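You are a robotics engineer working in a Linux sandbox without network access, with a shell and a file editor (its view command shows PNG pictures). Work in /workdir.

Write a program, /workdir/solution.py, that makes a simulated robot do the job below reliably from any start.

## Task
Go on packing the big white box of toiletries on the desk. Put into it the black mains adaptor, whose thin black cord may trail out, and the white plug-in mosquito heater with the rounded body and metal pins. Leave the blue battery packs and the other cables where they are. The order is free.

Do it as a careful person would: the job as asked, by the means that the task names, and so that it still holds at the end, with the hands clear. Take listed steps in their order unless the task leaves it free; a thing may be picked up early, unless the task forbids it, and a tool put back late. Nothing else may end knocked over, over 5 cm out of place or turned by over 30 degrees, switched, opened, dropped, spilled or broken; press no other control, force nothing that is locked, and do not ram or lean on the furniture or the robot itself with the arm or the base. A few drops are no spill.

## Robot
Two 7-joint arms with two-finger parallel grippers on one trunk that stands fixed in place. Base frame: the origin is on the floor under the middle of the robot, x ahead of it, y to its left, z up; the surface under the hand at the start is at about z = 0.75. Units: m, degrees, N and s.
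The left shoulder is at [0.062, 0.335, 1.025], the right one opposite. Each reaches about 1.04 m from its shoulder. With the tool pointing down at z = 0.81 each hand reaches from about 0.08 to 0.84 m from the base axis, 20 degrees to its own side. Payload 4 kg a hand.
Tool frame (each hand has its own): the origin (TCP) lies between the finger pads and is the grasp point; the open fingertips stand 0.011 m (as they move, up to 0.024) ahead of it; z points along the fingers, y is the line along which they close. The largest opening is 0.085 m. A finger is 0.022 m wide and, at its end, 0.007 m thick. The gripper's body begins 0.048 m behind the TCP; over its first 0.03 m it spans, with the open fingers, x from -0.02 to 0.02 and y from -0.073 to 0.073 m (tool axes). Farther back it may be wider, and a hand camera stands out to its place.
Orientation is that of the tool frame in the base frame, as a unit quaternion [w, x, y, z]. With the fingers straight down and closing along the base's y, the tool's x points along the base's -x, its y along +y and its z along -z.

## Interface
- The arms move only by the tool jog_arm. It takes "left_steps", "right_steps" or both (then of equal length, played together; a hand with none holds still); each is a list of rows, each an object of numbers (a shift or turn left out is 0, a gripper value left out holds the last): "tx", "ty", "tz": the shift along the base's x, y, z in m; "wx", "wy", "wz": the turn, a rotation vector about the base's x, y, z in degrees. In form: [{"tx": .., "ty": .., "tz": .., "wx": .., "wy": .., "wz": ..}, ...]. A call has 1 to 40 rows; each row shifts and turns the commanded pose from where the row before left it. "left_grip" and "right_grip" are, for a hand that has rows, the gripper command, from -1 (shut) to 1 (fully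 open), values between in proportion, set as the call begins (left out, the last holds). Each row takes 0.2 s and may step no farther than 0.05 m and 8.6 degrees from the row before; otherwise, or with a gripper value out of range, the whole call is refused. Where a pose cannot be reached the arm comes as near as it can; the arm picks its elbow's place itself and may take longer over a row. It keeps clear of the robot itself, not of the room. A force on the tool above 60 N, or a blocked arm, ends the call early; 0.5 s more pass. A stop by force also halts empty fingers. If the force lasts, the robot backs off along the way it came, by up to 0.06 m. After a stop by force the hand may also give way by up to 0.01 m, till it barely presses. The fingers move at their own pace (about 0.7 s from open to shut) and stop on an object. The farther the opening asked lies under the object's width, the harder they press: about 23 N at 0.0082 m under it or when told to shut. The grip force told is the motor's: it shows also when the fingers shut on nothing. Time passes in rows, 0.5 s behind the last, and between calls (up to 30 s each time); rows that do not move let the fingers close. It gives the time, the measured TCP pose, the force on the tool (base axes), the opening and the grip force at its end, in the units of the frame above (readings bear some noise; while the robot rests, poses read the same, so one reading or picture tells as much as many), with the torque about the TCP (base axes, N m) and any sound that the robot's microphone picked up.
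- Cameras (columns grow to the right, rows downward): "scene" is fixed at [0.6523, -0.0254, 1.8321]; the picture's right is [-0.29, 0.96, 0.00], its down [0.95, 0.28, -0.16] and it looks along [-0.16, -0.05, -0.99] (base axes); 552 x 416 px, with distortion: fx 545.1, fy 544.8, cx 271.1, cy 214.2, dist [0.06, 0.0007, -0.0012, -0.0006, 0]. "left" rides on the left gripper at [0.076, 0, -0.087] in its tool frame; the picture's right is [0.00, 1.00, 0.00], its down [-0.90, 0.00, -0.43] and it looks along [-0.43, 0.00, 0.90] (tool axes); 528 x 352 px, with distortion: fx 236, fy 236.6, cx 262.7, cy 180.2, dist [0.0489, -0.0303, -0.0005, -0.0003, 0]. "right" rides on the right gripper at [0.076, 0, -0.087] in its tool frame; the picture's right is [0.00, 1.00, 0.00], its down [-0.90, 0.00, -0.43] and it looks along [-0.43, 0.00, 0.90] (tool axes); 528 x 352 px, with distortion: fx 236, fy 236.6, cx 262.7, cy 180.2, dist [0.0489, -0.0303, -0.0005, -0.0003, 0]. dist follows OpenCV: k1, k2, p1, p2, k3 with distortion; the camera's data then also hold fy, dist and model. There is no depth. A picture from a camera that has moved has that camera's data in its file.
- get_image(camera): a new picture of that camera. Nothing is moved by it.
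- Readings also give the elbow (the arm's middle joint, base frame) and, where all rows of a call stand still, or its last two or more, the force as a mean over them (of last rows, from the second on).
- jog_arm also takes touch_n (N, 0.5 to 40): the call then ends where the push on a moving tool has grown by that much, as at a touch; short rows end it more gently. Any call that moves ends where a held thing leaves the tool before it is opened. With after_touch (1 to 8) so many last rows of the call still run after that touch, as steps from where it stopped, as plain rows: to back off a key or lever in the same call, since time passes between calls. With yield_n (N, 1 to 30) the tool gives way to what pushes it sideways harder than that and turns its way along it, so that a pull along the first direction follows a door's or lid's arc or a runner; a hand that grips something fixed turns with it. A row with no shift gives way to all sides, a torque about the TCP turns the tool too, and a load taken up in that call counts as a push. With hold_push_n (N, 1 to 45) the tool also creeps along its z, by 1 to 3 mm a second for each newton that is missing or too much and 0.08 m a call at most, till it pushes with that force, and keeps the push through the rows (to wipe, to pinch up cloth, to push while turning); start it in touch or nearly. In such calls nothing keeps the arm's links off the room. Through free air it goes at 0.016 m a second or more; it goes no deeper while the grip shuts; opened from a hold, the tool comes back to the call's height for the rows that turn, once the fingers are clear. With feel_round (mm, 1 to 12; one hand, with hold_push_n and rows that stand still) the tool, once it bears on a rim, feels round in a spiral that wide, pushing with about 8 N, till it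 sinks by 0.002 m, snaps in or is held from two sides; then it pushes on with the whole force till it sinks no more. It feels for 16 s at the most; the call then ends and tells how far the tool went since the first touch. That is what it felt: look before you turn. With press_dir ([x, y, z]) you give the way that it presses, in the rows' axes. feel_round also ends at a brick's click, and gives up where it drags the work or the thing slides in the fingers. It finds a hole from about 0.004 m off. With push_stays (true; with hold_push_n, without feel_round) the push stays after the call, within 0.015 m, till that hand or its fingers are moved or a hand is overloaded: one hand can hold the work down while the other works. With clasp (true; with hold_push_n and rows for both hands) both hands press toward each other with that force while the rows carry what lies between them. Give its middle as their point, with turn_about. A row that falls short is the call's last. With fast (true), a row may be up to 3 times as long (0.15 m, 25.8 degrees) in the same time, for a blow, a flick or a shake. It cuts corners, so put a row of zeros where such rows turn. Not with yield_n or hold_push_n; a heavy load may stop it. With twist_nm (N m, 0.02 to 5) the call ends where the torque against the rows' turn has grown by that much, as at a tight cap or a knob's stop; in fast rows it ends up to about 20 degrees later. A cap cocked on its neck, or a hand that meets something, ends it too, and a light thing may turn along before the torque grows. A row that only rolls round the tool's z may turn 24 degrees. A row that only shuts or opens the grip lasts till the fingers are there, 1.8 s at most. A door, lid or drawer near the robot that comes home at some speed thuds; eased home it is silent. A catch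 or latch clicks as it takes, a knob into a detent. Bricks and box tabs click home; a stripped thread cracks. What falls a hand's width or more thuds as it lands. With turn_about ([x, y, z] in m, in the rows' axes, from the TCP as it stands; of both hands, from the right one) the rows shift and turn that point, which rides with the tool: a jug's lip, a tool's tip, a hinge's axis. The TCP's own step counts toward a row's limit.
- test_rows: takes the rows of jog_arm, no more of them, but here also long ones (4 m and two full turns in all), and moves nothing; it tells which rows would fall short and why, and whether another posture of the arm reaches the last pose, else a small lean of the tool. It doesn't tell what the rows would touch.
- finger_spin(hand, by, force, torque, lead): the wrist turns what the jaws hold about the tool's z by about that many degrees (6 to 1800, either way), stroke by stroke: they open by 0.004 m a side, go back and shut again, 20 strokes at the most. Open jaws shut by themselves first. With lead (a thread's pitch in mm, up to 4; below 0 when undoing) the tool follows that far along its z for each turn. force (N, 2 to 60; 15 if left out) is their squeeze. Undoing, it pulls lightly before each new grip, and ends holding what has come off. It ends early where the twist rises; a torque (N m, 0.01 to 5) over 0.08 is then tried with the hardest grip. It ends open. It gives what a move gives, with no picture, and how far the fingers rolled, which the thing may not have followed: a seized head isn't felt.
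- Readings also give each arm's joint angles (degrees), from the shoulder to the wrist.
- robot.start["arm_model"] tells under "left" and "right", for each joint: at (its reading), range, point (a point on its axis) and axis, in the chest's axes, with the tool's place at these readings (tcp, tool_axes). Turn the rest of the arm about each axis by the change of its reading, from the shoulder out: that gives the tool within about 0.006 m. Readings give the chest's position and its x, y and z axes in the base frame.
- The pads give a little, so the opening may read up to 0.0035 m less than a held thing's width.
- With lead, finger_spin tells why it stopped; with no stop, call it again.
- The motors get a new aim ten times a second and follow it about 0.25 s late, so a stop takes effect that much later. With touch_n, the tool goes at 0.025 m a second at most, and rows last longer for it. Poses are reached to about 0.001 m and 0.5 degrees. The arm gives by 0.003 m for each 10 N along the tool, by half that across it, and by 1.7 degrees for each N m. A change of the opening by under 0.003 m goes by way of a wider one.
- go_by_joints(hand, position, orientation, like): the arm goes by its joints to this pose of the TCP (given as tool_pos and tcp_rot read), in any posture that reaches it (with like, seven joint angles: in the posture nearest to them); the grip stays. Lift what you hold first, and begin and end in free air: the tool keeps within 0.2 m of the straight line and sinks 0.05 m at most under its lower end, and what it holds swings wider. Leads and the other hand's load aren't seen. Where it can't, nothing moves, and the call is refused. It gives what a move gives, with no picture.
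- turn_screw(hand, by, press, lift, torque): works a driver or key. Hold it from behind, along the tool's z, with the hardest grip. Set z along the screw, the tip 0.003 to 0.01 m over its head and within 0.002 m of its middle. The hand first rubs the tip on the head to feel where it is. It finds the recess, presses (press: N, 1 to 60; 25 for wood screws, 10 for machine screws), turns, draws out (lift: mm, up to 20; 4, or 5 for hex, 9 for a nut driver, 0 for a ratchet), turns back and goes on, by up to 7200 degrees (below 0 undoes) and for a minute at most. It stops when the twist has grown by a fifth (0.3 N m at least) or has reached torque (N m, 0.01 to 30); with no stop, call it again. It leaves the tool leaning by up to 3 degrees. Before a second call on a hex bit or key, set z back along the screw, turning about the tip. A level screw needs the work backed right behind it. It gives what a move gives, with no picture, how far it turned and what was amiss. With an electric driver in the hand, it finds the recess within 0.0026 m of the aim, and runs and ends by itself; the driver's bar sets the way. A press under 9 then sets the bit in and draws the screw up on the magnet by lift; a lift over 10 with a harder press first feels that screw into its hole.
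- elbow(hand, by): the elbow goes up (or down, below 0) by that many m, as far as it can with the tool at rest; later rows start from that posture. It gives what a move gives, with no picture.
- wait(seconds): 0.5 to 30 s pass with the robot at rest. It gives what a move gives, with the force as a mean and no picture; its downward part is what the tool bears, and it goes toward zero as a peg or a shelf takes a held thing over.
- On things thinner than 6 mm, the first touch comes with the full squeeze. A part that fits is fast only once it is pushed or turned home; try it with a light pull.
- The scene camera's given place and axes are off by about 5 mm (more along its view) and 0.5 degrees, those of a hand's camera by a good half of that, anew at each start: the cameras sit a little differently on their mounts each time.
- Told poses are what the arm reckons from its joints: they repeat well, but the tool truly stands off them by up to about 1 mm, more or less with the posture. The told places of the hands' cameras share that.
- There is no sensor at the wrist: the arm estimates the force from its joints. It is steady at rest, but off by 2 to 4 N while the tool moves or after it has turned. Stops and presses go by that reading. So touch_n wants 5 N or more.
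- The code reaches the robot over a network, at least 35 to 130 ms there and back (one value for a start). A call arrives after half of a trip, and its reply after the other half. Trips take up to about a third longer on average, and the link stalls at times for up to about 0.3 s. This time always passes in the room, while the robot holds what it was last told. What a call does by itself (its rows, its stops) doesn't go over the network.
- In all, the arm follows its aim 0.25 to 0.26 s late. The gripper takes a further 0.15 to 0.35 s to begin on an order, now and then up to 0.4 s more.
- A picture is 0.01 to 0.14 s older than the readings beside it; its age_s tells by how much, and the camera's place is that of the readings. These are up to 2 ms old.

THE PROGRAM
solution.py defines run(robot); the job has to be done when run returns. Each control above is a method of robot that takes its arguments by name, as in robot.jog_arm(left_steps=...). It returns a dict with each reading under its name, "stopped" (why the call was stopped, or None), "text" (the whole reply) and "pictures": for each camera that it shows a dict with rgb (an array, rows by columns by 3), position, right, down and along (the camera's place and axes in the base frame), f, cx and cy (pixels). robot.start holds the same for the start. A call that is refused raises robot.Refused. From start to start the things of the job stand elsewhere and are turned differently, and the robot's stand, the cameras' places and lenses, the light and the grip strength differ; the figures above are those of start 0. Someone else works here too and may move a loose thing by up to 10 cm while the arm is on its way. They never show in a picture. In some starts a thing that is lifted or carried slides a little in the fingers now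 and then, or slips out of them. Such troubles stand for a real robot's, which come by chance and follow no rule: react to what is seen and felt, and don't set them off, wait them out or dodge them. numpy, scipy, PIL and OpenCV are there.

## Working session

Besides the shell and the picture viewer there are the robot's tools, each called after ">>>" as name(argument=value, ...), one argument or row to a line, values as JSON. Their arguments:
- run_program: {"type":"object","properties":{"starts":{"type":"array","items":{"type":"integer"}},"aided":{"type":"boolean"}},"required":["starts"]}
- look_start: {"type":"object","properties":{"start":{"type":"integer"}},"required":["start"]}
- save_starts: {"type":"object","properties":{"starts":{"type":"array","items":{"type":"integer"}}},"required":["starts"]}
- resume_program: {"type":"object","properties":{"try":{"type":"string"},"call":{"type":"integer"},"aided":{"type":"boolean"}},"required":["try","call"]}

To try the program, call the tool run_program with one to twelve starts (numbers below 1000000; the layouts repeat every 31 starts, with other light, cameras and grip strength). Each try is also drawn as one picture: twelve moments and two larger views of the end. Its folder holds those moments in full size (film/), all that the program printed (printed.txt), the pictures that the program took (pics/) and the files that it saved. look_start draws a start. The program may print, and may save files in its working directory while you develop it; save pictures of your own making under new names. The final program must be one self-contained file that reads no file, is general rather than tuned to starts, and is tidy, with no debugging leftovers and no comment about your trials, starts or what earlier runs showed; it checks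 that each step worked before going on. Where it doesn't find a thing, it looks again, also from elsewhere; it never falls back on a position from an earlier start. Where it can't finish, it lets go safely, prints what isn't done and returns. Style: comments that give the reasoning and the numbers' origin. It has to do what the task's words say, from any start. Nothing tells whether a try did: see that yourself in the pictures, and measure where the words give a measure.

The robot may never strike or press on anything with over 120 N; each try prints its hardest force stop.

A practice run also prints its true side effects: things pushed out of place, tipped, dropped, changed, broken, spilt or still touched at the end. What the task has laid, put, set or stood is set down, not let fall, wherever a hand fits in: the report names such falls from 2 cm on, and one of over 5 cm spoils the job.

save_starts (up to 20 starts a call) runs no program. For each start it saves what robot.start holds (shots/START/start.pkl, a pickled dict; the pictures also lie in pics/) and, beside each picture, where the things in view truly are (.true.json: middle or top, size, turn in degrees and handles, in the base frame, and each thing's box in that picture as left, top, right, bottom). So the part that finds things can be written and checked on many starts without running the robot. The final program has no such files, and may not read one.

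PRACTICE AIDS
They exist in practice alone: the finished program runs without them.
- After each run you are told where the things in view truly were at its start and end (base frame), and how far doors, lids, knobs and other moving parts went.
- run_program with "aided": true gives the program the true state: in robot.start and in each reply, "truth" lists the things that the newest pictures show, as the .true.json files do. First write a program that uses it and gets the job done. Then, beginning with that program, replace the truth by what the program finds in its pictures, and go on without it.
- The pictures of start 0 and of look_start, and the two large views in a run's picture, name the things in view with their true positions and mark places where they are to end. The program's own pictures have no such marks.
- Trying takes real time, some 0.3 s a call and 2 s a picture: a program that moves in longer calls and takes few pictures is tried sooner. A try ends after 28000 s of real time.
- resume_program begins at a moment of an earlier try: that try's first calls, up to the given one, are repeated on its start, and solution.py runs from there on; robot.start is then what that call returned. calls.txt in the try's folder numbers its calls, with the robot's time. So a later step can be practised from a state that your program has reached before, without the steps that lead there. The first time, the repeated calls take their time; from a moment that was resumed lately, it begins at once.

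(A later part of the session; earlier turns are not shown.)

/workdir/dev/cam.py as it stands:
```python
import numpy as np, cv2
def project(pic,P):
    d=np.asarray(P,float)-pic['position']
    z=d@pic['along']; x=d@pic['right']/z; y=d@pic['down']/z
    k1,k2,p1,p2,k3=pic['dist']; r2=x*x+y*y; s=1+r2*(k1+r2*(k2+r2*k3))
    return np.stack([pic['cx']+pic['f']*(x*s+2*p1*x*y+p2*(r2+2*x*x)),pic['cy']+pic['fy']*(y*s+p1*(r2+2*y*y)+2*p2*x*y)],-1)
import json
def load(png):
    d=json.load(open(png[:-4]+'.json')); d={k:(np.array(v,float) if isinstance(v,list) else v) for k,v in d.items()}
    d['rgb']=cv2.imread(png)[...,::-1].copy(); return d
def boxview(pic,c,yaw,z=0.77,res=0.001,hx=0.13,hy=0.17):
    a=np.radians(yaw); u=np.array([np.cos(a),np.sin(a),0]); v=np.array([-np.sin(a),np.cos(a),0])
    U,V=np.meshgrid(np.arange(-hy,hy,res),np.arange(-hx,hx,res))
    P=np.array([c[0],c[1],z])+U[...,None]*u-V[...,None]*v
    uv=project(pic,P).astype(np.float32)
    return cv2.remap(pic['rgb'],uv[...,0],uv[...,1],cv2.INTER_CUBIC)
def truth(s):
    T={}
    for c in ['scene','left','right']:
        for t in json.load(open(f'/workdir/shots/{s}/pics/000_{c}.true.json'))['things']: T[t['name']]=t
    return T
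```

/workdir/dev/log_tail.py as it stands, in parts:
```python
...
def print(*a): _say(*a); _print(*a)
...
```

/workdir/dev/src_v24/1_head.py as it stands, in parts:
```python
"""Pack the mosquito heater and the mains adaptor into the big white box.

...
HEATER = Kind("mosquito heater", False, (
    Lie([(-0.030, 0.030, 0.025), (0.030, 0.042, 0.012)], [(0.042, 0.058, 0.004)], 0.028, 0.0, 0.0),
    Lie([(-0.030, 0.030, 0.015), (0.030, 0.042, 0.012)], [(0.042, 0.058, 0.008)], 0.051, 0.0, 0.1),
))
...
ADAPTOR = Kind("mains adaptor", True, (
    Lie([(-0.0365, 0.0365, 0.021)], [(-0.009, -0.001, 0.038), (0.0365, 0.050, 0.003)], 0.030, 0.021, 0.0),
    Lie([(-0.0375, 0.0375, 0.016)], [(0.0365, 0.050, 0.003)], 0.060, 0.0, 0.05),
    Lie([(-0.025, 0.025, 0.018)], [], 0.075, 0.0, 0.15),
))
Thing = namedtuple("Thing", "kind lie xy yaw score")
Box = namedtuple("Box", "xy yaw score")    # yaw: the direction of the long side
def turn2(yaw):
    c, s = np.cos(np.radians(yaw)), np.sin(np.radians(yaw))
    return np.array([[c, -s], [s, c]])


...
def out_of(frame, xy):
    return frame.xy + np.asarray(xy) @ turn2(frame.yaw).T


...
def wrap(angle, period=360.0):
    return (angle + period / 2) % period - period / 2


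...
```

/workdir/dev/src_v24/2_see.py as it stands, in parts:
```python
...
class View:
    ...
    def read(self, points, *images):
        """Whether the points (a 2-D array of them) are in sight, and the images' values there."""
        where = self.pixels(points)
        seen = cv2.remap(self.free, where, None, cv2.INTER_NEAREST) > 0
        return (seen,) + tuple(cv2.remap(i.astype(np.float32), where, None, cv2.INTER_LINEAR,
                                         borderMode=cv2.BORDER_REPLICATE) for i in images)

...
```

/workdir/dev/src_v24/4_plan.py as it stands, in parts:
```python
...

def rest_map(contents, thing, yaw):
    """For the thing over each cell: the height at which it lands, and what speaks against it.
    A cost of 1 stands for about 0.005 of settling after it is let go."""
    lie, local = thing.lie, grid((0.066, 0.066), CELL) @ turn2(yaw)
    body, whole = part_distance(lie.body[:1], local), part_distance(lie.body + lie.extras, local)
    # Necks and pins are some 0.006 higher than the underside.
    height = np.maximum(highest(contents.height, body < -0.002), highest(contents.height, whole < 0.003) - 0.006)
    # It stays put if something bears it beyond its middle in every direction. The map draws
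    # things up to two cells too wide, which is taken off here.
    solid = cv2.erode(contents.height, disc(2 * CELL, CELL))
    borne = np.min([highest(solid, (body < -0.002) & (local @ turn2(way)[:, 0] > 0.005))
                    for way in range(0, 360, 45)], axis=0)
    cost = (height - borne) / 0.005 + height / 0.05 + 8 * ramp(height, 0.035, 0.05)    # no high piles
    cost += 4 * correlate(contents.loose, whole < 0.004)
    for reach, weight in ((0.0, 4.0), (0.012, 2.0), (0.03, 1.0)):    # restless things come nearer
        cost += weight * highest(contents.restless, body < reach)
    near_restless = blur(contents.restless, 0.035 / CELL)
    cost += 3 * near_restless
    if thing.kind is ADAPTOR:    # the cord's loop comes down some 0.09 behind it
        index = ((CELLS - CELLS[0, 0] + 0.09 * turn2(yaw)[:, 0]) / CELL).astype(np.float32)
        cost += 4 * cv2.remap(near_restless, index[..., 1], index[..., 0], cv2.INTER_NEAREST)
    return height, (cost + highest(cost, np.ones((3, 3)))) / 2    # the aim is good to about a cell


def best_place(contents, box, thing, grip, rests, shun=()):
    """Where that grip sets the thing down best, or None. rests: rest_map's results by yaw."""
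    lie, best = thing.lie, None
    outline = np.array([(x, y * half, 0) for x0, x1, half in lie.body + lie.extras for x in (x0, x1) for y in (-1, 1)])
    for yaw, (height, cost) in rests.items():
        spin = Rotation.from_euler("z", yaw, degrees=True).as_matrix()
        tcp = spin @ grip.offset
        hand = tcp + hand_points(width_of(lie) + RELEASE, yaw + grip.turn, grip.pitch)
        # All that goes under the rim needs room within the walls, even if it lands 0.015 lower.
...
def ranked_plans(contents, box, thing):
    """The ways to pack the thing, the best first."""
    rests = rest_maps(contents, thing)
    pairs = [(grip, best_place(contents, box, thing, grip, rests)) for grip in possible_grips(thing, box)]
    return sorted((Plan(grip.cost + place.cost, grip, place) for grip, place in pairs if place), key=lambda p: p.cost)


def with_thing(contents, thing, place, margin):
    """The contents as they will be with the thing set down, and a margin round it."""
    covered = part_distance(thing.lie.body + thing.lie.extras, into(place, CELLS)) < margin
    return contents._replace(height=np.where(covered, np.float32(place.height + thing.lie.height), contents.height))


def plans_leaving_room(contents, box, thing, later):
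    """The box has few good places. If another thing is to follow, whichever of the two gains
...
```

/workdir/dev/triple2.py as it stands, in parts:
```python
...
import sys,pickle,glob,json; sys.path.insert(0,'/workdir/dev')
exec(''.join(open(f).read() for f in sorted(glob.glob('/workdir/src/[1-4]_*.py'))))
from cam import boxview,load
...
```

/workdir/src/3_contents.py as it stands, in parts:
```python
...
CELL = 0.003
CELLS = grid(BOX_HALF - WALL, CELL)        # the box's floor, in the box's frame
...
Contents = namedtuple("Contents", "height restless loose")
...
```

View /workdir/dev/b1.png

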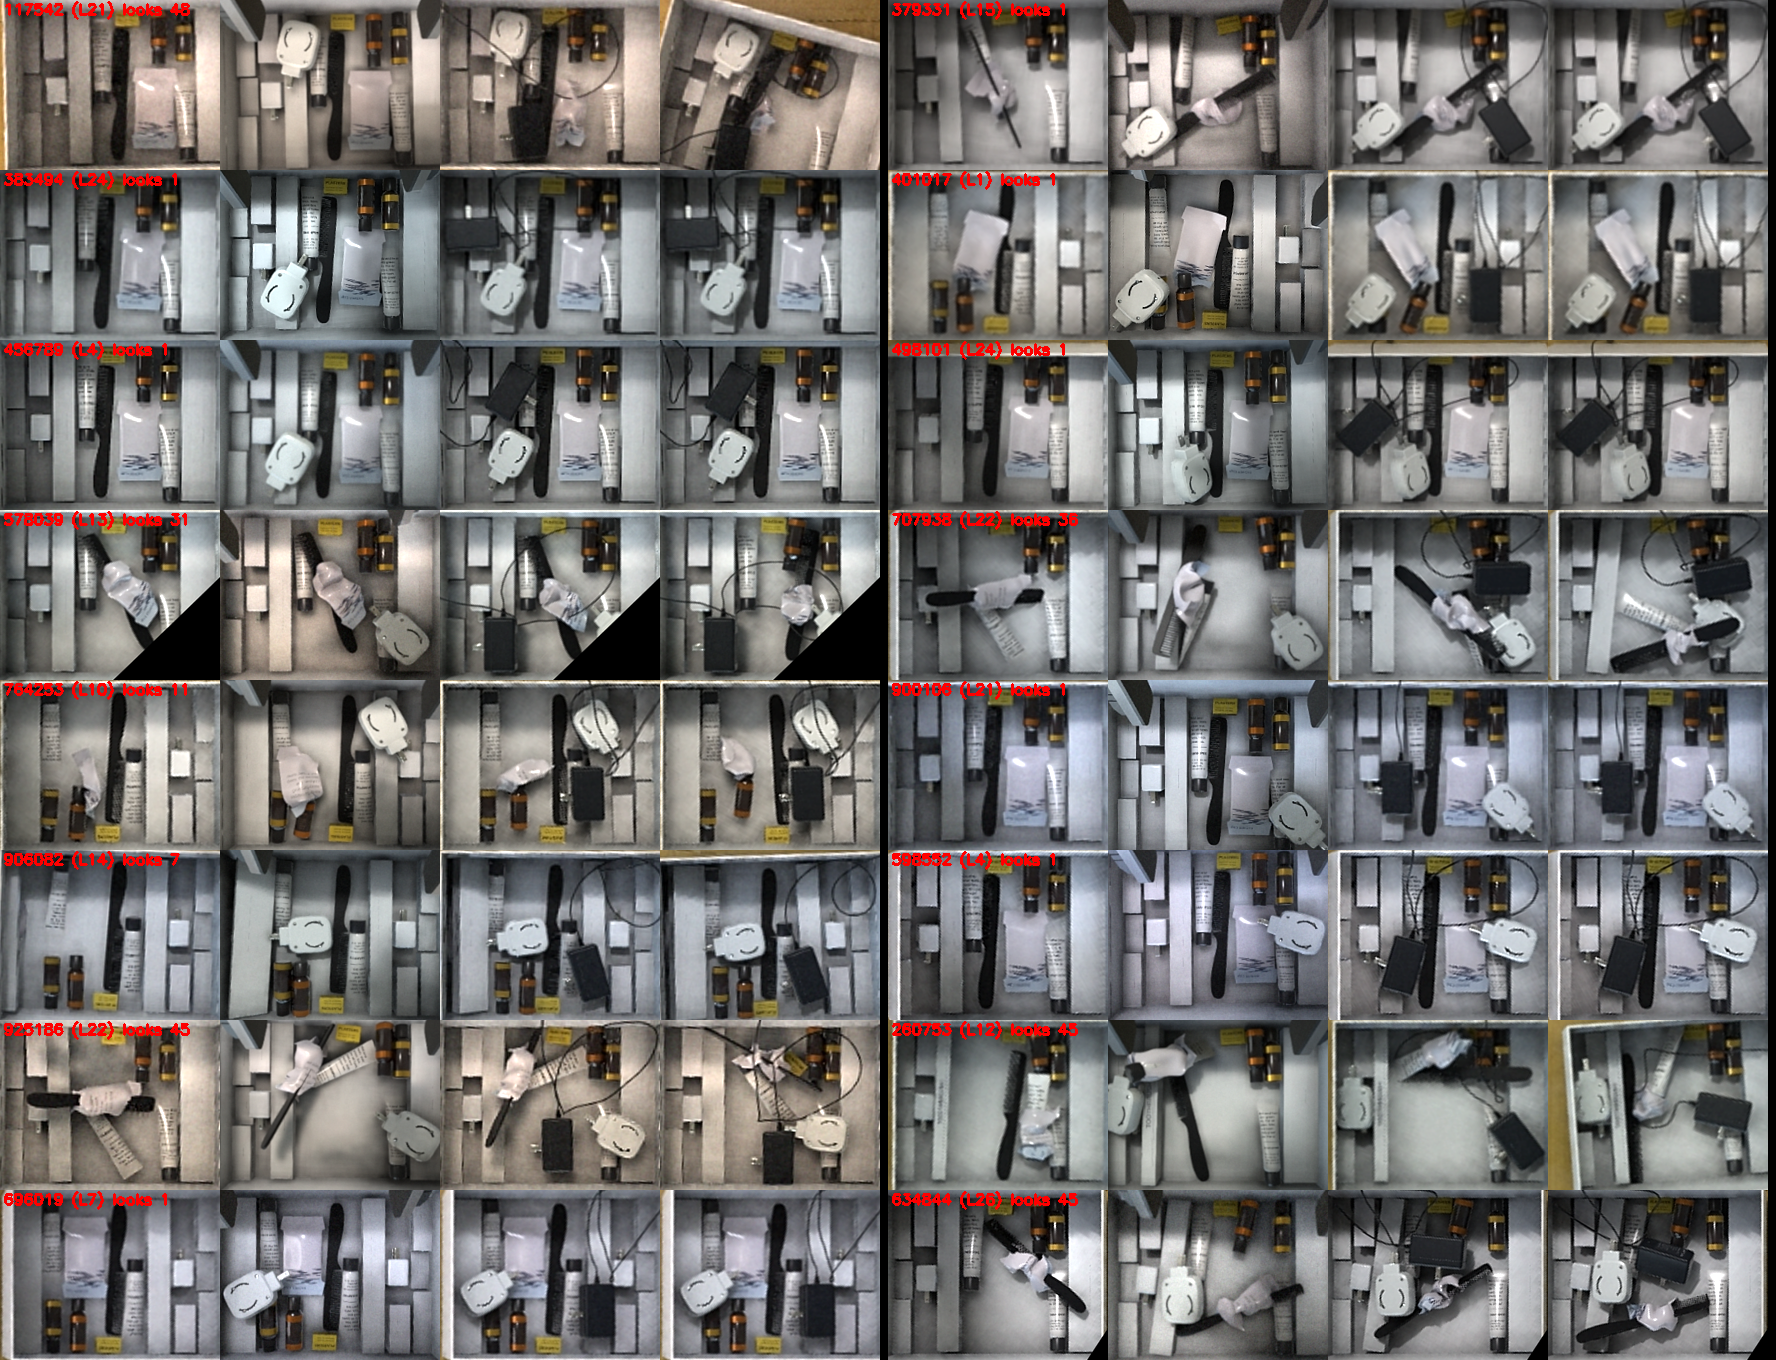

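View /workdir/dev/b2.png

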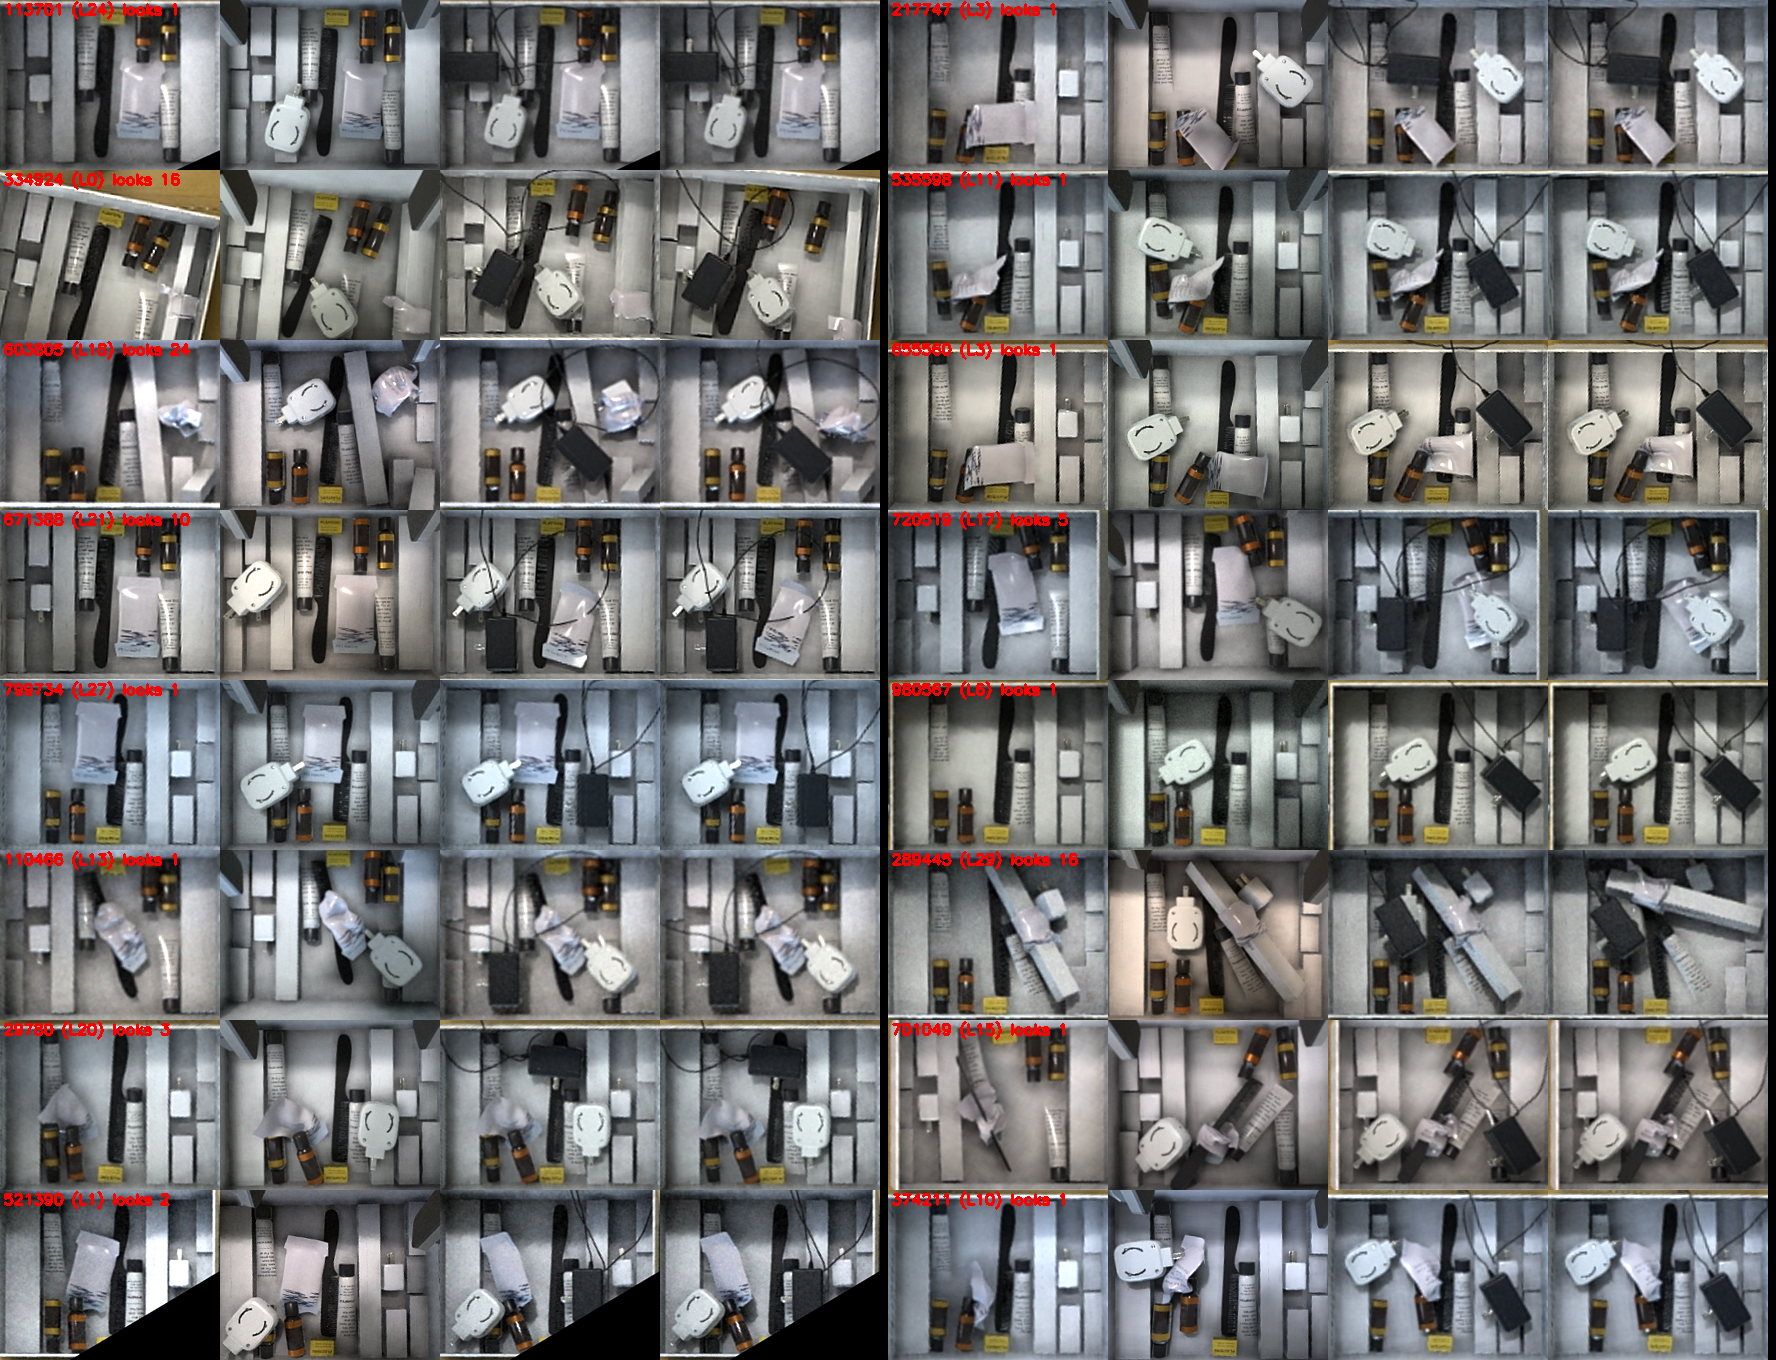

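```bash
cd /workdir && cat dev/tplan.py; sed -n 1,60p dev/log_tail.py; ls -d runs/02[2-8]*/events.pkl | wc -l
```

```text
import sys,pickle,time,glob; sys.path.insert(0,'/workdir/dev')
from cam import truth
exec(''.join(open(f).read() for f in sorted(glob.glob('/workdir/src/[1234]_*.py'))))
from tcont import show,rot
from tsee import tru
def draw(ims,thing,grip,place,colr=(0,0,255)):
    o=np.abs(CELLS[0,0]); px=lambda xy:np.round((xy+o)/0.001)[...,::-1].astype(np.int32)
    for im in ims:
        for x0,x1,h in thing.lie.body+thing.lie.extras:
            cv2.polylines(im,[px(place.xy+np.array([(x0,-h),(x1,-h),(x1,h),(x0,h)])@turn2(place.yaw).T)],True,colr,1)
        hand=hand_points(width_of(thing.lie)+RELEASE,place.yaw+grip.turn,grip.pitch)+at_height(place.xy+turn2(place.yaw)@grip.offset[:2],grip.offset[2])
        for p in hand[hand[:,2]<0.02]: cv2.circle(im,tuple(int(v) for v in px(p[:2])),1,(255,255,255),-1)
if __name__=='__main__':
  rows=[]
  for s in (4,2,16):
    L=pickle.load(open(f'/workdir/runs/005_start{s}/log.pkl','rb')); a,h,b=tru(truth(s)); B=Box(np.array(b['centre'][:2]),b['yaw']%180,0)
    for cam,thing in(('left',Thing(HEATER,HEATER.lies[0],h,-90,1)),('right',Thing(ADAPTOR,ADAPTOR.lies[0],a,-148,1))):
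        views=[View(cam,e['pic'],e['state']) for e in L if e['tag']=='box' and e['cam']==cam]
        bx=measure_box(views,B); c=map_contents(views,bx); t=time.time()
        P=ranked_plans(c,bx,thing); print(s,thing.kind.name,time.time()-t)
        for g,p in P[:4]: print('  ',g.hand,g.turn,g.pitch,g.aside,round(g.cost,2),p.xy.round(3),p.yaw,round(p.height,3),round(p.cost,2))
        ims=show(views,bx,c); draw(ims,thing,*P[0])
        rows.append(np.hstack([rot(i) for i in ims]))
  cv2.imwrite('/workdir/dev/a.png',np.vstack([np.hstack(rows[i:i+2]) for i in range(0,6,2)]))
  for s in range(30):
    a,h,b=tru(truth(s)); B=Box(np.array(b['centre'][:2]),b['yaw']%180,0)
    print(s,' | '.join(' '.join(f'{g.hand[0]}{g.turn}/{g.pitch}:{g.cost:.1f}' for g in possible_grips(t,B)) for t in (Thing(HEATER,HEATER.lies[0],h,-90,1),Thing(ADAPTOR,ADAPTOR.lies[0],a,-148,1))))


# ======== dev logging
import pickle as _pk, sys as _sys, time as _time
_LOG = []
_TXT = []
_print = print
def _say(*a): _TXT.append(' '.join(str(x) for x in a))
def print(*a): _say(*a); _print(*a)
_look = Arms.look
def _caller(n=2):
    f = _sys._getframe(n); names = []
    while f and len(names) < 3:
        if f.f_code.co_name not in ('<listcomp>', '<genexpr>', '<lambda>', '_w'): names.append(f.f_code.co_name)
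        f = f.f_back
    return '<'.join(names)
def _l(self, camera):
    v = _look(self, camera)
    _LOG.append(dict(tag=_caller(), cam=camera, pic=v.picture, state={k: x for k, x in self.readings.items() if k not in ('pictures', 'truth', 'text', 'arm_model')}))
    _say('   pic', len(_LOG) - 1, camera, _caller())
    return v
Arms.look = _l
_jog = Arms.jog
def _j(self, rows, **o):
    t0 = self.readings['time_s']; hand = next(iter(rows))
    s = _jog(self, rows, **o); r = self.readings; p = self.pose(hand)
    _say('   %6.1f %s %-38s %s y%.0f p%.0f w%.4f g%.0f F%s %s' % (r['time_s'], hand[0] + '+ '[len(rows) < 2] + '%2d' % max(map(len, rows.values())), _caller(), p.position.round(4), p.yaw, p.pitch, r[hand + '_width'], r[hand + '_grip_force'], r[hand + '_force'], (r['stopped'] or '')[:60]))
    return s
Arms.jog = _j
def _fmt(x):
    if isinstance(x, Thing): return 'Thing(%s L%d %s %.0f s=%.2f)' % (x.kind.name, x.kind.lies.index(x.lie), x.xy.round(4), x.yaw, x.score)
    if isinstance(x, Box): return 'Box(%s %.1f s=%.2f)' % (np.round(x.xy, 4), x.yaw, x.score)
    if isinstance(x, Grip): return 'Grip(%s t%d p%d aside %.3f open %.3f c=%.2f)' % (x.hand, x.turn, x.pitch, x.aside, x.opening, x.cost)
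    if isinstance(x, Place): return 'Place(%s %d h=%.3f c=%.2f)' % (x.xy.round(3), x.yaw, x.height, x.cost)
    if isinstance(x, Plan): return 'Plan(%.2f %s %s)' % (x.cost, _fmt(x.grip), _fmt(x.place))
    if isinstance(x, Contents): return 'Contents'
    if isinstance(x, (list, tuple)): return '[' + ', '.join(_fmt(y) for y in x[:2]) + ']'
    return str(x)
_EV = []
def _wrap(f, name, keep=False):
    def _w(*a, **k):
        r = f(*a, **k); _say(' *', name, _fmt(r))
        if keep: _EV.append((name, len(_LOG), _plain(r)))
        return r
    return _w
def _plain(x):
    if isinstance(x, Thing): return dict(kind=x.kind.name, lie=x.kind.lies.index(x.lie), xy=x.xy, yaw=x.yaw, score=x.score)
    if isinstance(x, Plan): return [x.cost, _plain(x.grip), _plain(x.place)]
    if hasattr(x, '_asdict'): return dict(x._asdict())
    if isinstance(x, (list, tuple)): return [_plain(y) for y in x]
    return x
for _n in ('guess_thing', 'find_thing', 'measure_box', 'map_contents', 'ranked_plans', 'heap_grew', 'dark_body_at', 'stirred'):
    globals()[_n] = _wrap(globals()[_n], _n, True)
for _n in ('choose', 'put_in', 'pick_up', 'see_again'):
    setattr(Packer, _n, _wrap(getattr(Packer, _n), _n, True))
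Arms.can_follow = _wrap(Arms.can_follow, 'can_follow')
_adopt = Packer.adopt_box
def _a(self, box, *a):
    r = _adopt(self, box, *a); _say(' * box', _fmt(box), r); _EV.append(('box', len(_LOG), _plain(self.box))); return r
Packer.adopt_box = _a
37
```

```bash
cd /workdir && cat > dev/tcord.py <<'EOF'
# adaptor's best place with the old and the new cord term, on logged maps
import sys,pickle,glob; sys.path.insert(0,'/workdir/dev')
from multiprocessing import Pool
src=''.join(open(f).read() for f in sorted(glob.glob('/workdir/src/[1-4]_*.py')))
exec(src)
from cam import boxview
old=src[src.index('def rest_map('):src.index('def best_place(')]
a=old.index('    if thing.kind is ADAPTOR:'); b=old.index('    return height,')
new=old[:a]+'''    if thing.kind is ADAPTOR:
        for landing in ((0.09,0.0),(0.06,-0.08)):
            index = ((CELLS - CELLS[0, 0] + turn2(yaw) @ landing) / CELL).astype(np.float32)
            cost += 4 * cv2.remap(near_restless, index[..., 1], index[..., 0], cv2.INTER_NEAREST)
'''+old[b:]
def one(r):
    L=pickle.load(open(r+'/log.pkl','rb')); E=pickle.load(open(r+'/events.pkl','rb'))
    k=[i for i,e in enumerate(E) if e[0]=='find_thing' and e[2]['kind']=='mains adaptor']
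    if not k: return None
    ch=[i for i,e in enumerate(E) if e[0]=='choose' and i>k[0]]
    if not ch: return None
    t=E[k[0]][2]; thing=Thing(ADAPTOR,ADAPTOR.lies[t['lie']],t['xy'],t['yaw'],1)
    m=[e for e in E[:ch[0]] if e[0]=='map_contents'][-1]; c=Contents(**m[2])
    b=[e for e in E[:ch[0]] if e[0]=='box'][-1][2]; box=Box(b['xy'],b['yaw'],1)
    P=[]
    for code in (old,new):
        exec(code,globals()); P.append(ranked_plans(c,box,thing)[0])
    exec(old,globals()); p=P[1].place; i=tuple(np.round((p.xy-CELLS[0,0])/CELL).astype(int)); p0=P[0].place; i0=tuple(np.round((p0.xy-CELLS[0,0])/CELL).astype(int))
    base=[rest_map(c,thing,q.yaw)[1][j] for q,j in((p0,i0),(p,i))]
    pic={k:(np.array(v) if isinstance(v,list) else v) for k,v in L[m[1]-1]['pic'].items()}
    flip=abs(wrap(box.yaw-90))>90
    im=boxview(pic,box.xy,box.yaw,0.77,0.001,0.114,0.1515)[...,::-1]; im=np.clip(im*(170/np.percentile(im,80)),0,255).astype(np.uint8).copy()
    px=lambda xy:np.round((xy*[1,-1]+[0.1515,0.114])/0.001).astype(np.int32)
    for plan,col in zip(P,((0,0,255),(0,255,0))):
        for x0,x1,h in thing.lie.body+thing.lie.extras[1:]:
            cv2.polylines(im,[px(out_of(plan.place,np.array([(x0,-h),(x1,-h),(x1,h),(x0,h)])))],True,col,1)
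        cv2.circle(im,tuple(map(int,px(out_of(plan.place,[0.06,-0.08])))),4,col,-1)
    if flip: im=im[::-1,::-1].copy()
    cv2.putText(im,'%s %.1f>%.1f rest %.1f>%.1f'%(r.split('start')[1],P[0].cost,P[1].cost,*base),(3,14),0,0.45,(0,0,255),2)
    return im
if __name__=='__main__':
    R=[f[:-11] for f in sorted(glob.glob('runs/02[2-8]*/events.pkl'))]
    with Pool(6) as p: ims=[i for i in p.map(one,R) if i is not None]
    while len(ims)%6: ims.append(ims[0]*0)
    cv2.imwrite('dev/a.png',np.vstack([np.hstack(ims[i:i+6]) for i in range(0,len(ims),6)])); print(len(ims))
EOF
time python3 dev/tcord.py
```

```text
36
real	0m23.370s
user	0m41.896s
sys	0m1.388s
```

View /workdir/dev/a.png

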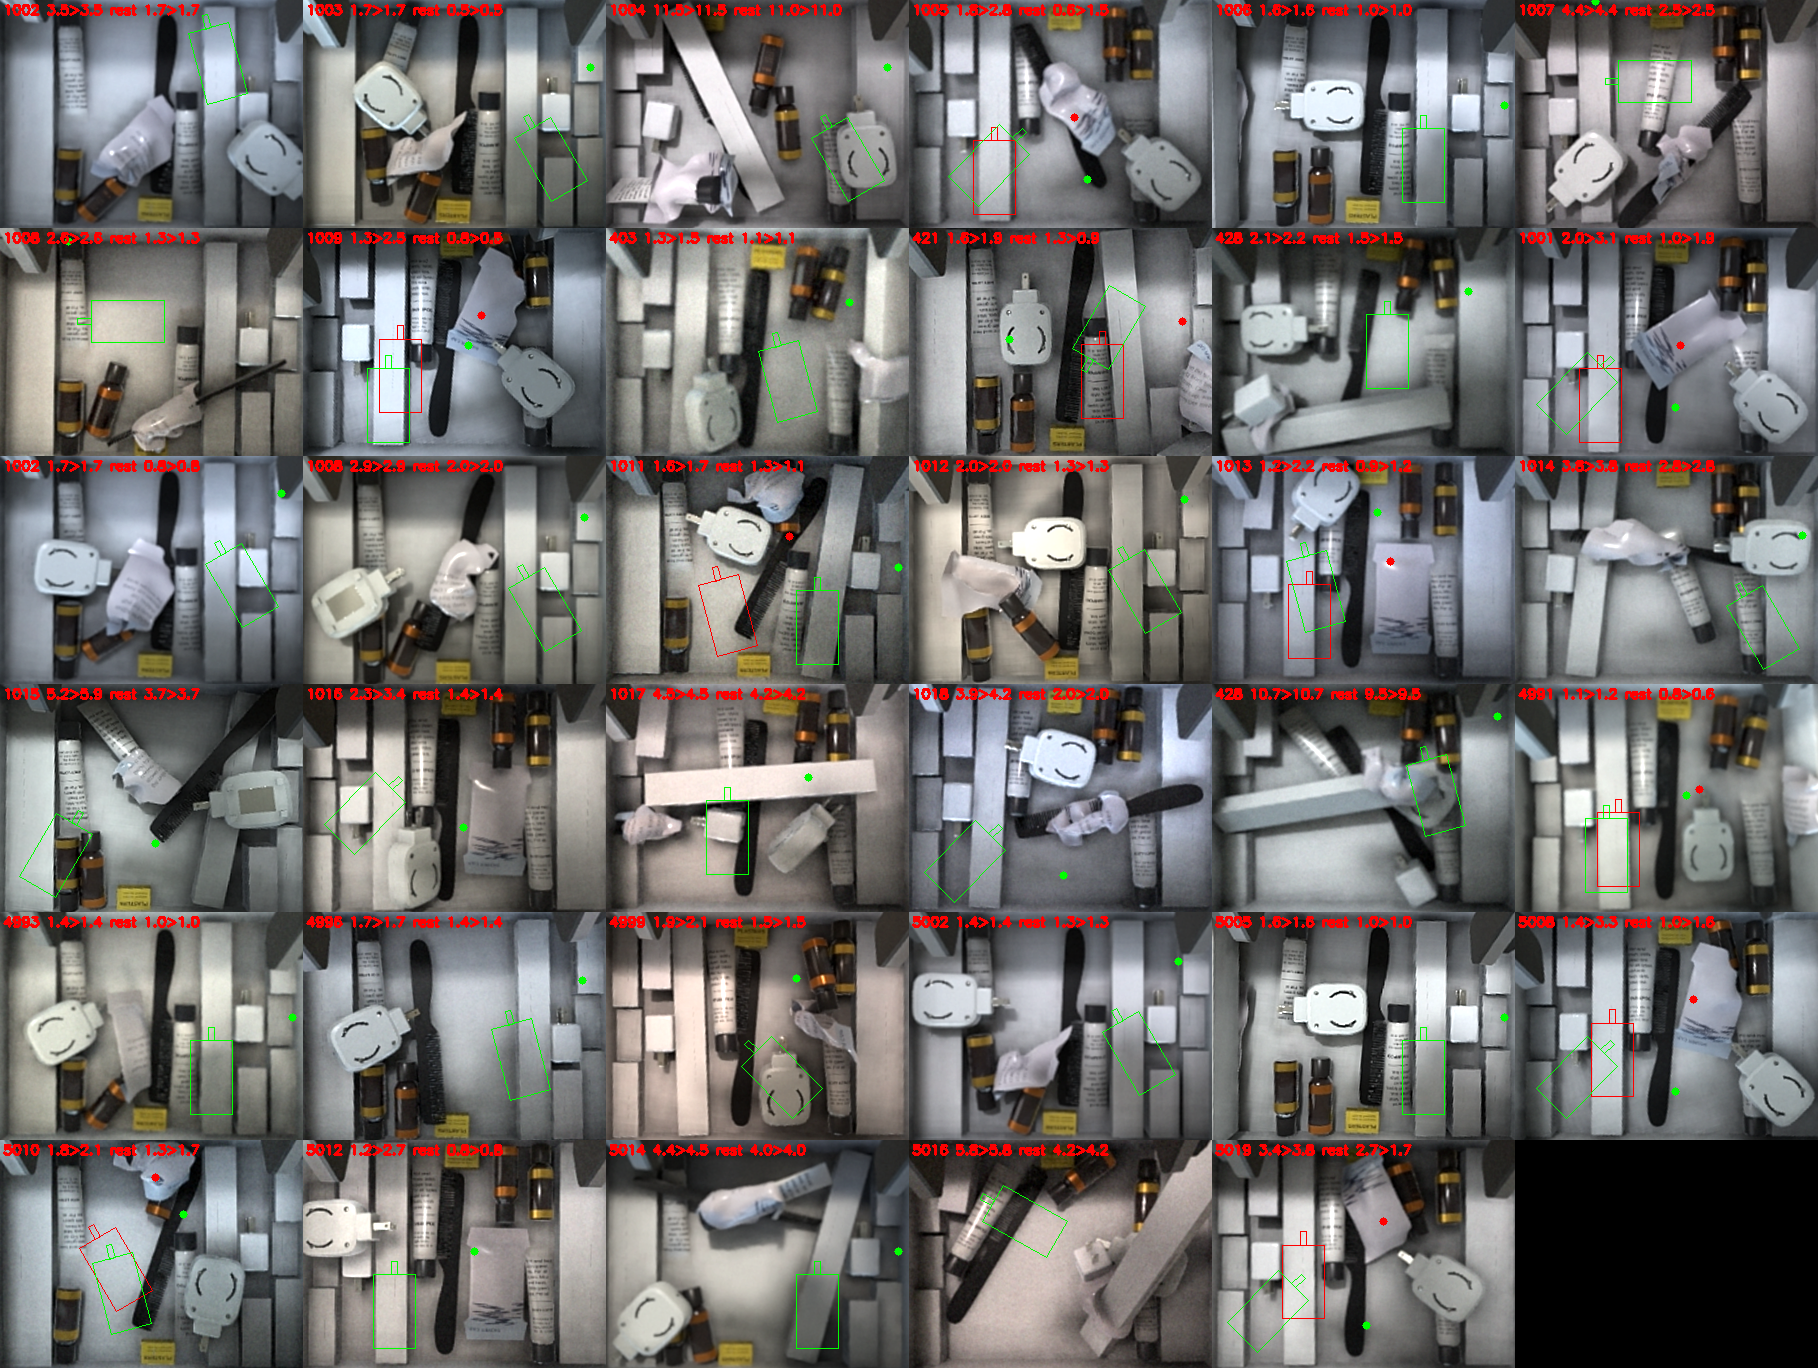

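```bash
cd /workdir && cat dev/boxseq.py | head -30; DT=8 TM=170 python3 dev/boxseq.py runs/027_start5019 runs/027_start5008 && echo ok
```

```text
# top-down crops of the box from every picture of a run, with the time
import sys,pickle,glob; sys.path.insert(0,'/workdir/dev')
exec(''.join(open(f).read() for f in sorted(glob.glob('/workdir/src/[1-4]_*.py'))))
from cam import boxview
rows=[]
for r in sys.argv[1:]:
    L=pickle.load(open(r+'/log.pkl','rb')); E=pickle.load(open(r+'/events.pkl','rb'))
    b=[e[2] for e in E if e[0]=='measure_box'][0]; ims=[]
    last=-9
    for i,l in enumerate(L):
        if l["state"]["time_s"]>float(__import__("os").environ.get("TM",1e9)): break
        if l["state"]["time_s"]-last<float(__import__("os").environ.get("DT",0)): continue
        p=dict(l['pic']); p={k:(np.array(v) if isinstance(v,list) else v) for k,v in p.items()}
        if l['cam']!='scene' and np.linalg.norm(np.array(p['position'][:2])-b['xy'])>0.16: continue
        last=l["state"]["time_s"]
        im=boxview(p,b['xy'],b['yaw'],0.77,0.001,0.12,0.16)[...,::-1]
        im=np.clip(im*(170/np.percentile(im,80)),0,255).astype(np.uint8).copy()
        cv2.putText(im,'%s #%d %.0fs'%(r.split('start')[-1],i,l['state']['time_s']),(3,14),0,0.5,(0,0,255),2); ims.append(im)
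    while len(ims)%6: ims.append(ims[0]*0)
    rows+=[np.hstack(ims[i:i+6]) for i in range(0,len(ims),6)]
cv2.imwrite('dev/a.png',np.vstack(rows))
ok
```

View /workdir/dev/a.png

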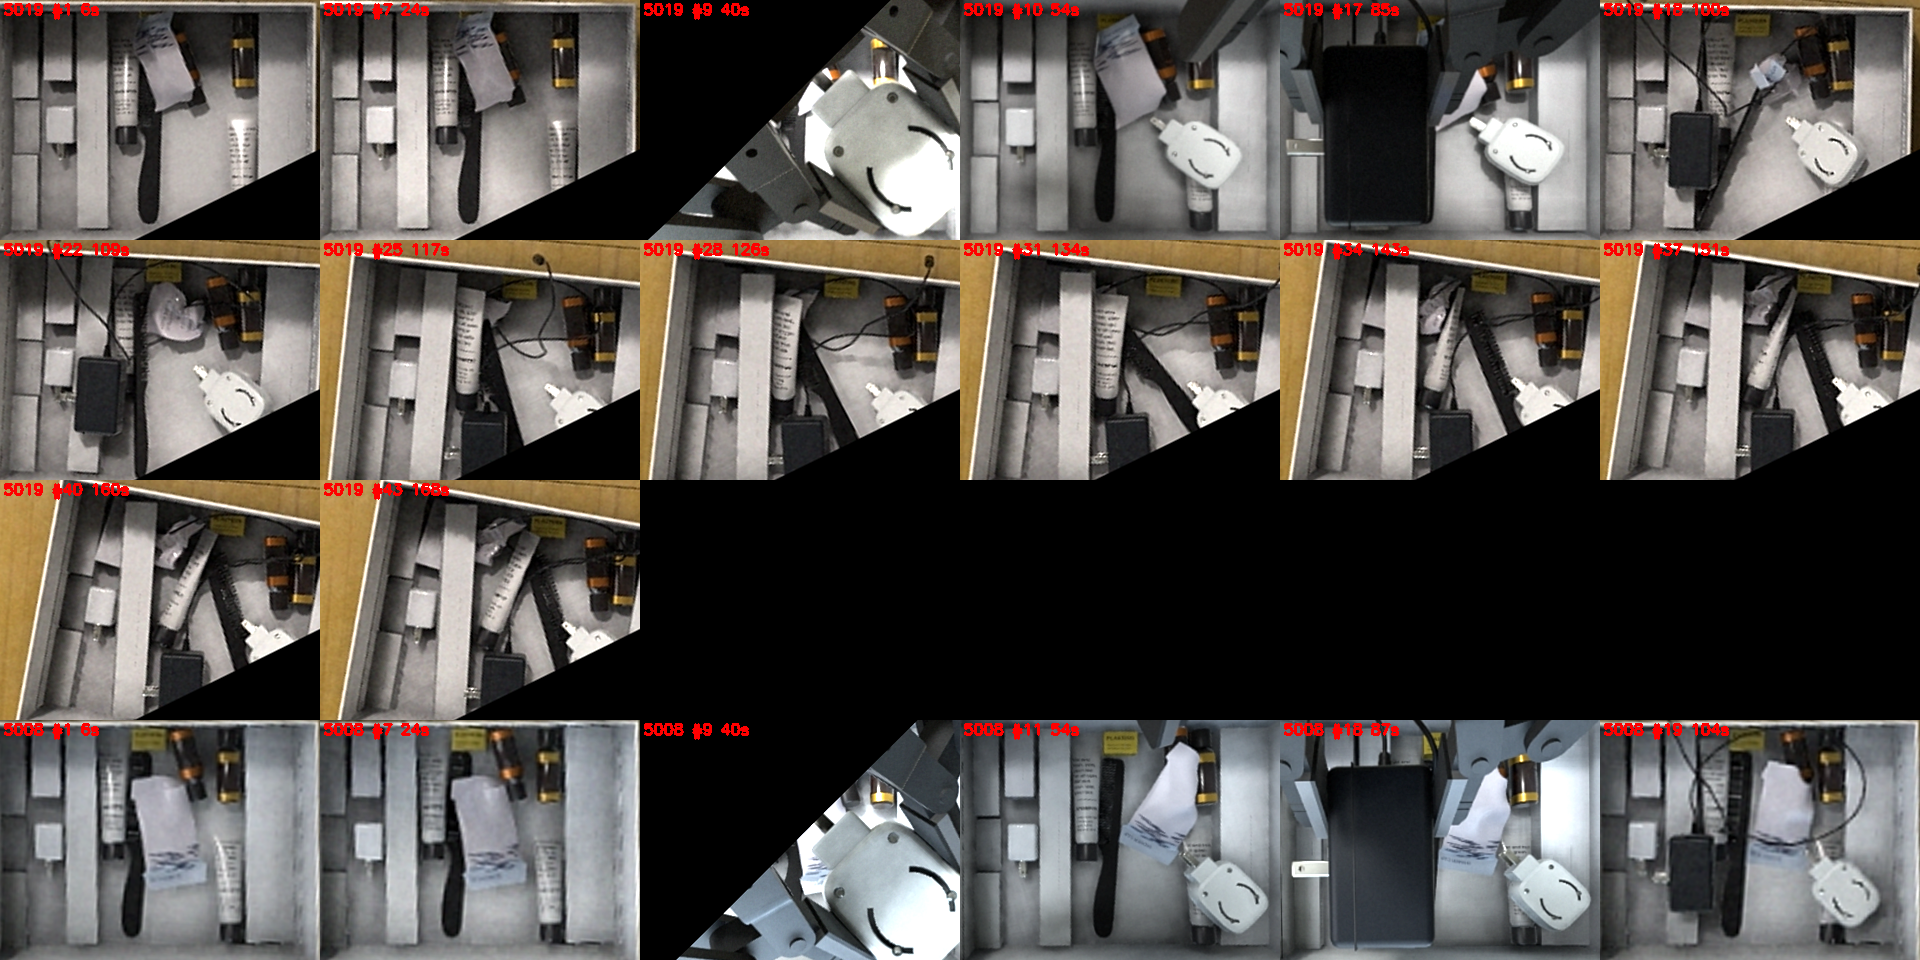

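```bash
cd /workdir && cat > dev/tcord.py <<'EOF'
# joint choice of places with the old and the new cord term, on the first logged map
import sys,pickle,glob,os; sys.path.insert(0,'/workdir/dev')
from multiprocessing import Pool
src=''.join(open(f).read() for f in sorted(glob.glob('/workdir/src/[1-4]_*.py')))
exec(src)
from cam import boxview
old=src[src.index('def rest_map('):src.index('def best_place(')]
a=old.index('    if thing.kind is ADAPTOR:'); b=old.index('    return height,')
LOOP=[(0.10,-0.02),(0.06,-0.07),(0.10,-0.13)]; W=float(os.environ.get('W',6))
new=old[:a]+'''    if thing.kind is ADAPTOR:
        landings = ((CELLS - CELLS[0, 0] + turn2(yaw) @ point) / CELL for point in LOOP)
        cost += W * np.max([cv2.remap(near_restless, i[..., ::-1].astype(np.float32), None, cv2.INTER_NEAREST) for i in landings], axis=0)
'''+old[b:]
def one(r):
    L=pickle.load(open(r+'/log.pkl','rb')); E=pickle.load(open(r+'/events.pkl','rb'))
    T={}
    for K in (HEATER,ADAPTOR):
        k=[e[2] for e in E if e[0]=='find_thing' and e[2]['kind']==K.name]
        if not k: return None
        t=k[0]; T[K.name]=Thing(K,K.lies[t['lie']],t['xy'],t['yaw'],1)
    H,A=T[HEATER.name],T[ADAPTOR.name]
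    i=[i for i,e in enumerate(E) if e[0]=='map_contents'][0]; m=E[i]; c=Contents(**m[2])
    b=[e for e in E[:i] if e[0]=='box'][-1][2]; box=Box(b['xy'],b['yaw'],1)
    pic={k:(np.array(v) if isinstance(v,list) else v) for k,v in L[m[1]-1]['pic'].items()}
    flip=abs(wrap(box.yaw-90))>90
    im=boxview(pic,box.xy,box.yaw,0.77,0.001,0.114,0.1515)[...,::-1]; im=np.clip(im*(170/np.percentile(im,80)),0,255).astype(np.uint8).copy()
    px=lambda xy:np.round((xy*[1,-1]+[0.1515,0.114])/0.001).astype(np.int32); txt=r.split('start')[1]
    for code,col in ((old,(0,0,255)),(new,(0,255,0))):
        exec(code,globals())
        try:
            h=plans_leaving_room(c,box,H,A._replace(yaw=180.0))[0]; a=ranked_plans(with_thing(c,H,h.place,0.0),box,A)[0]
        except IndexError: return None
        txt+=' %.1f+%.1f'%(h.cost,a.cost)
        for thing,plan in ((H,h),(A,a)):
            for x0,x1,w in thing.lie.body+thing.lie.extras[1:]:
                cv2.polylines(im,[px(out_of(plan.place,np.array([(x0,-w),(x1,-w),(x1,w),(x0,w)])))],True,col,1)
        cv2.polylines(im,[px(out_of(a.place,np.array(LOOP)))],False,col,2)
    if flip: im=im[::-1,::-1].copy()
    cv2.putText(im,txt,(3,14),0,0.45,(0,255,255),2)
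    return im
if __name__=='__main__':
    R=[f[:-11] for f in sorted(glob.glob('runs/02[2-8]*/events.pkl'))]
    with Pool(6) as p: ims=[i for i in p.map(one,R) if i is not None]
    while len(ims)%6: ims.append(ims[0]*0)
    cv2.imwrite('dev/a.png',np.vstack([np.hstack(ims[i:i+6]) for i in range(0,len(ims),6)])); print(len(ims))
EOF
time python3 dev/tcord.py
```

```text
30
real	1m5.294s
user	2m4.685s
sys	0m1.478s
```

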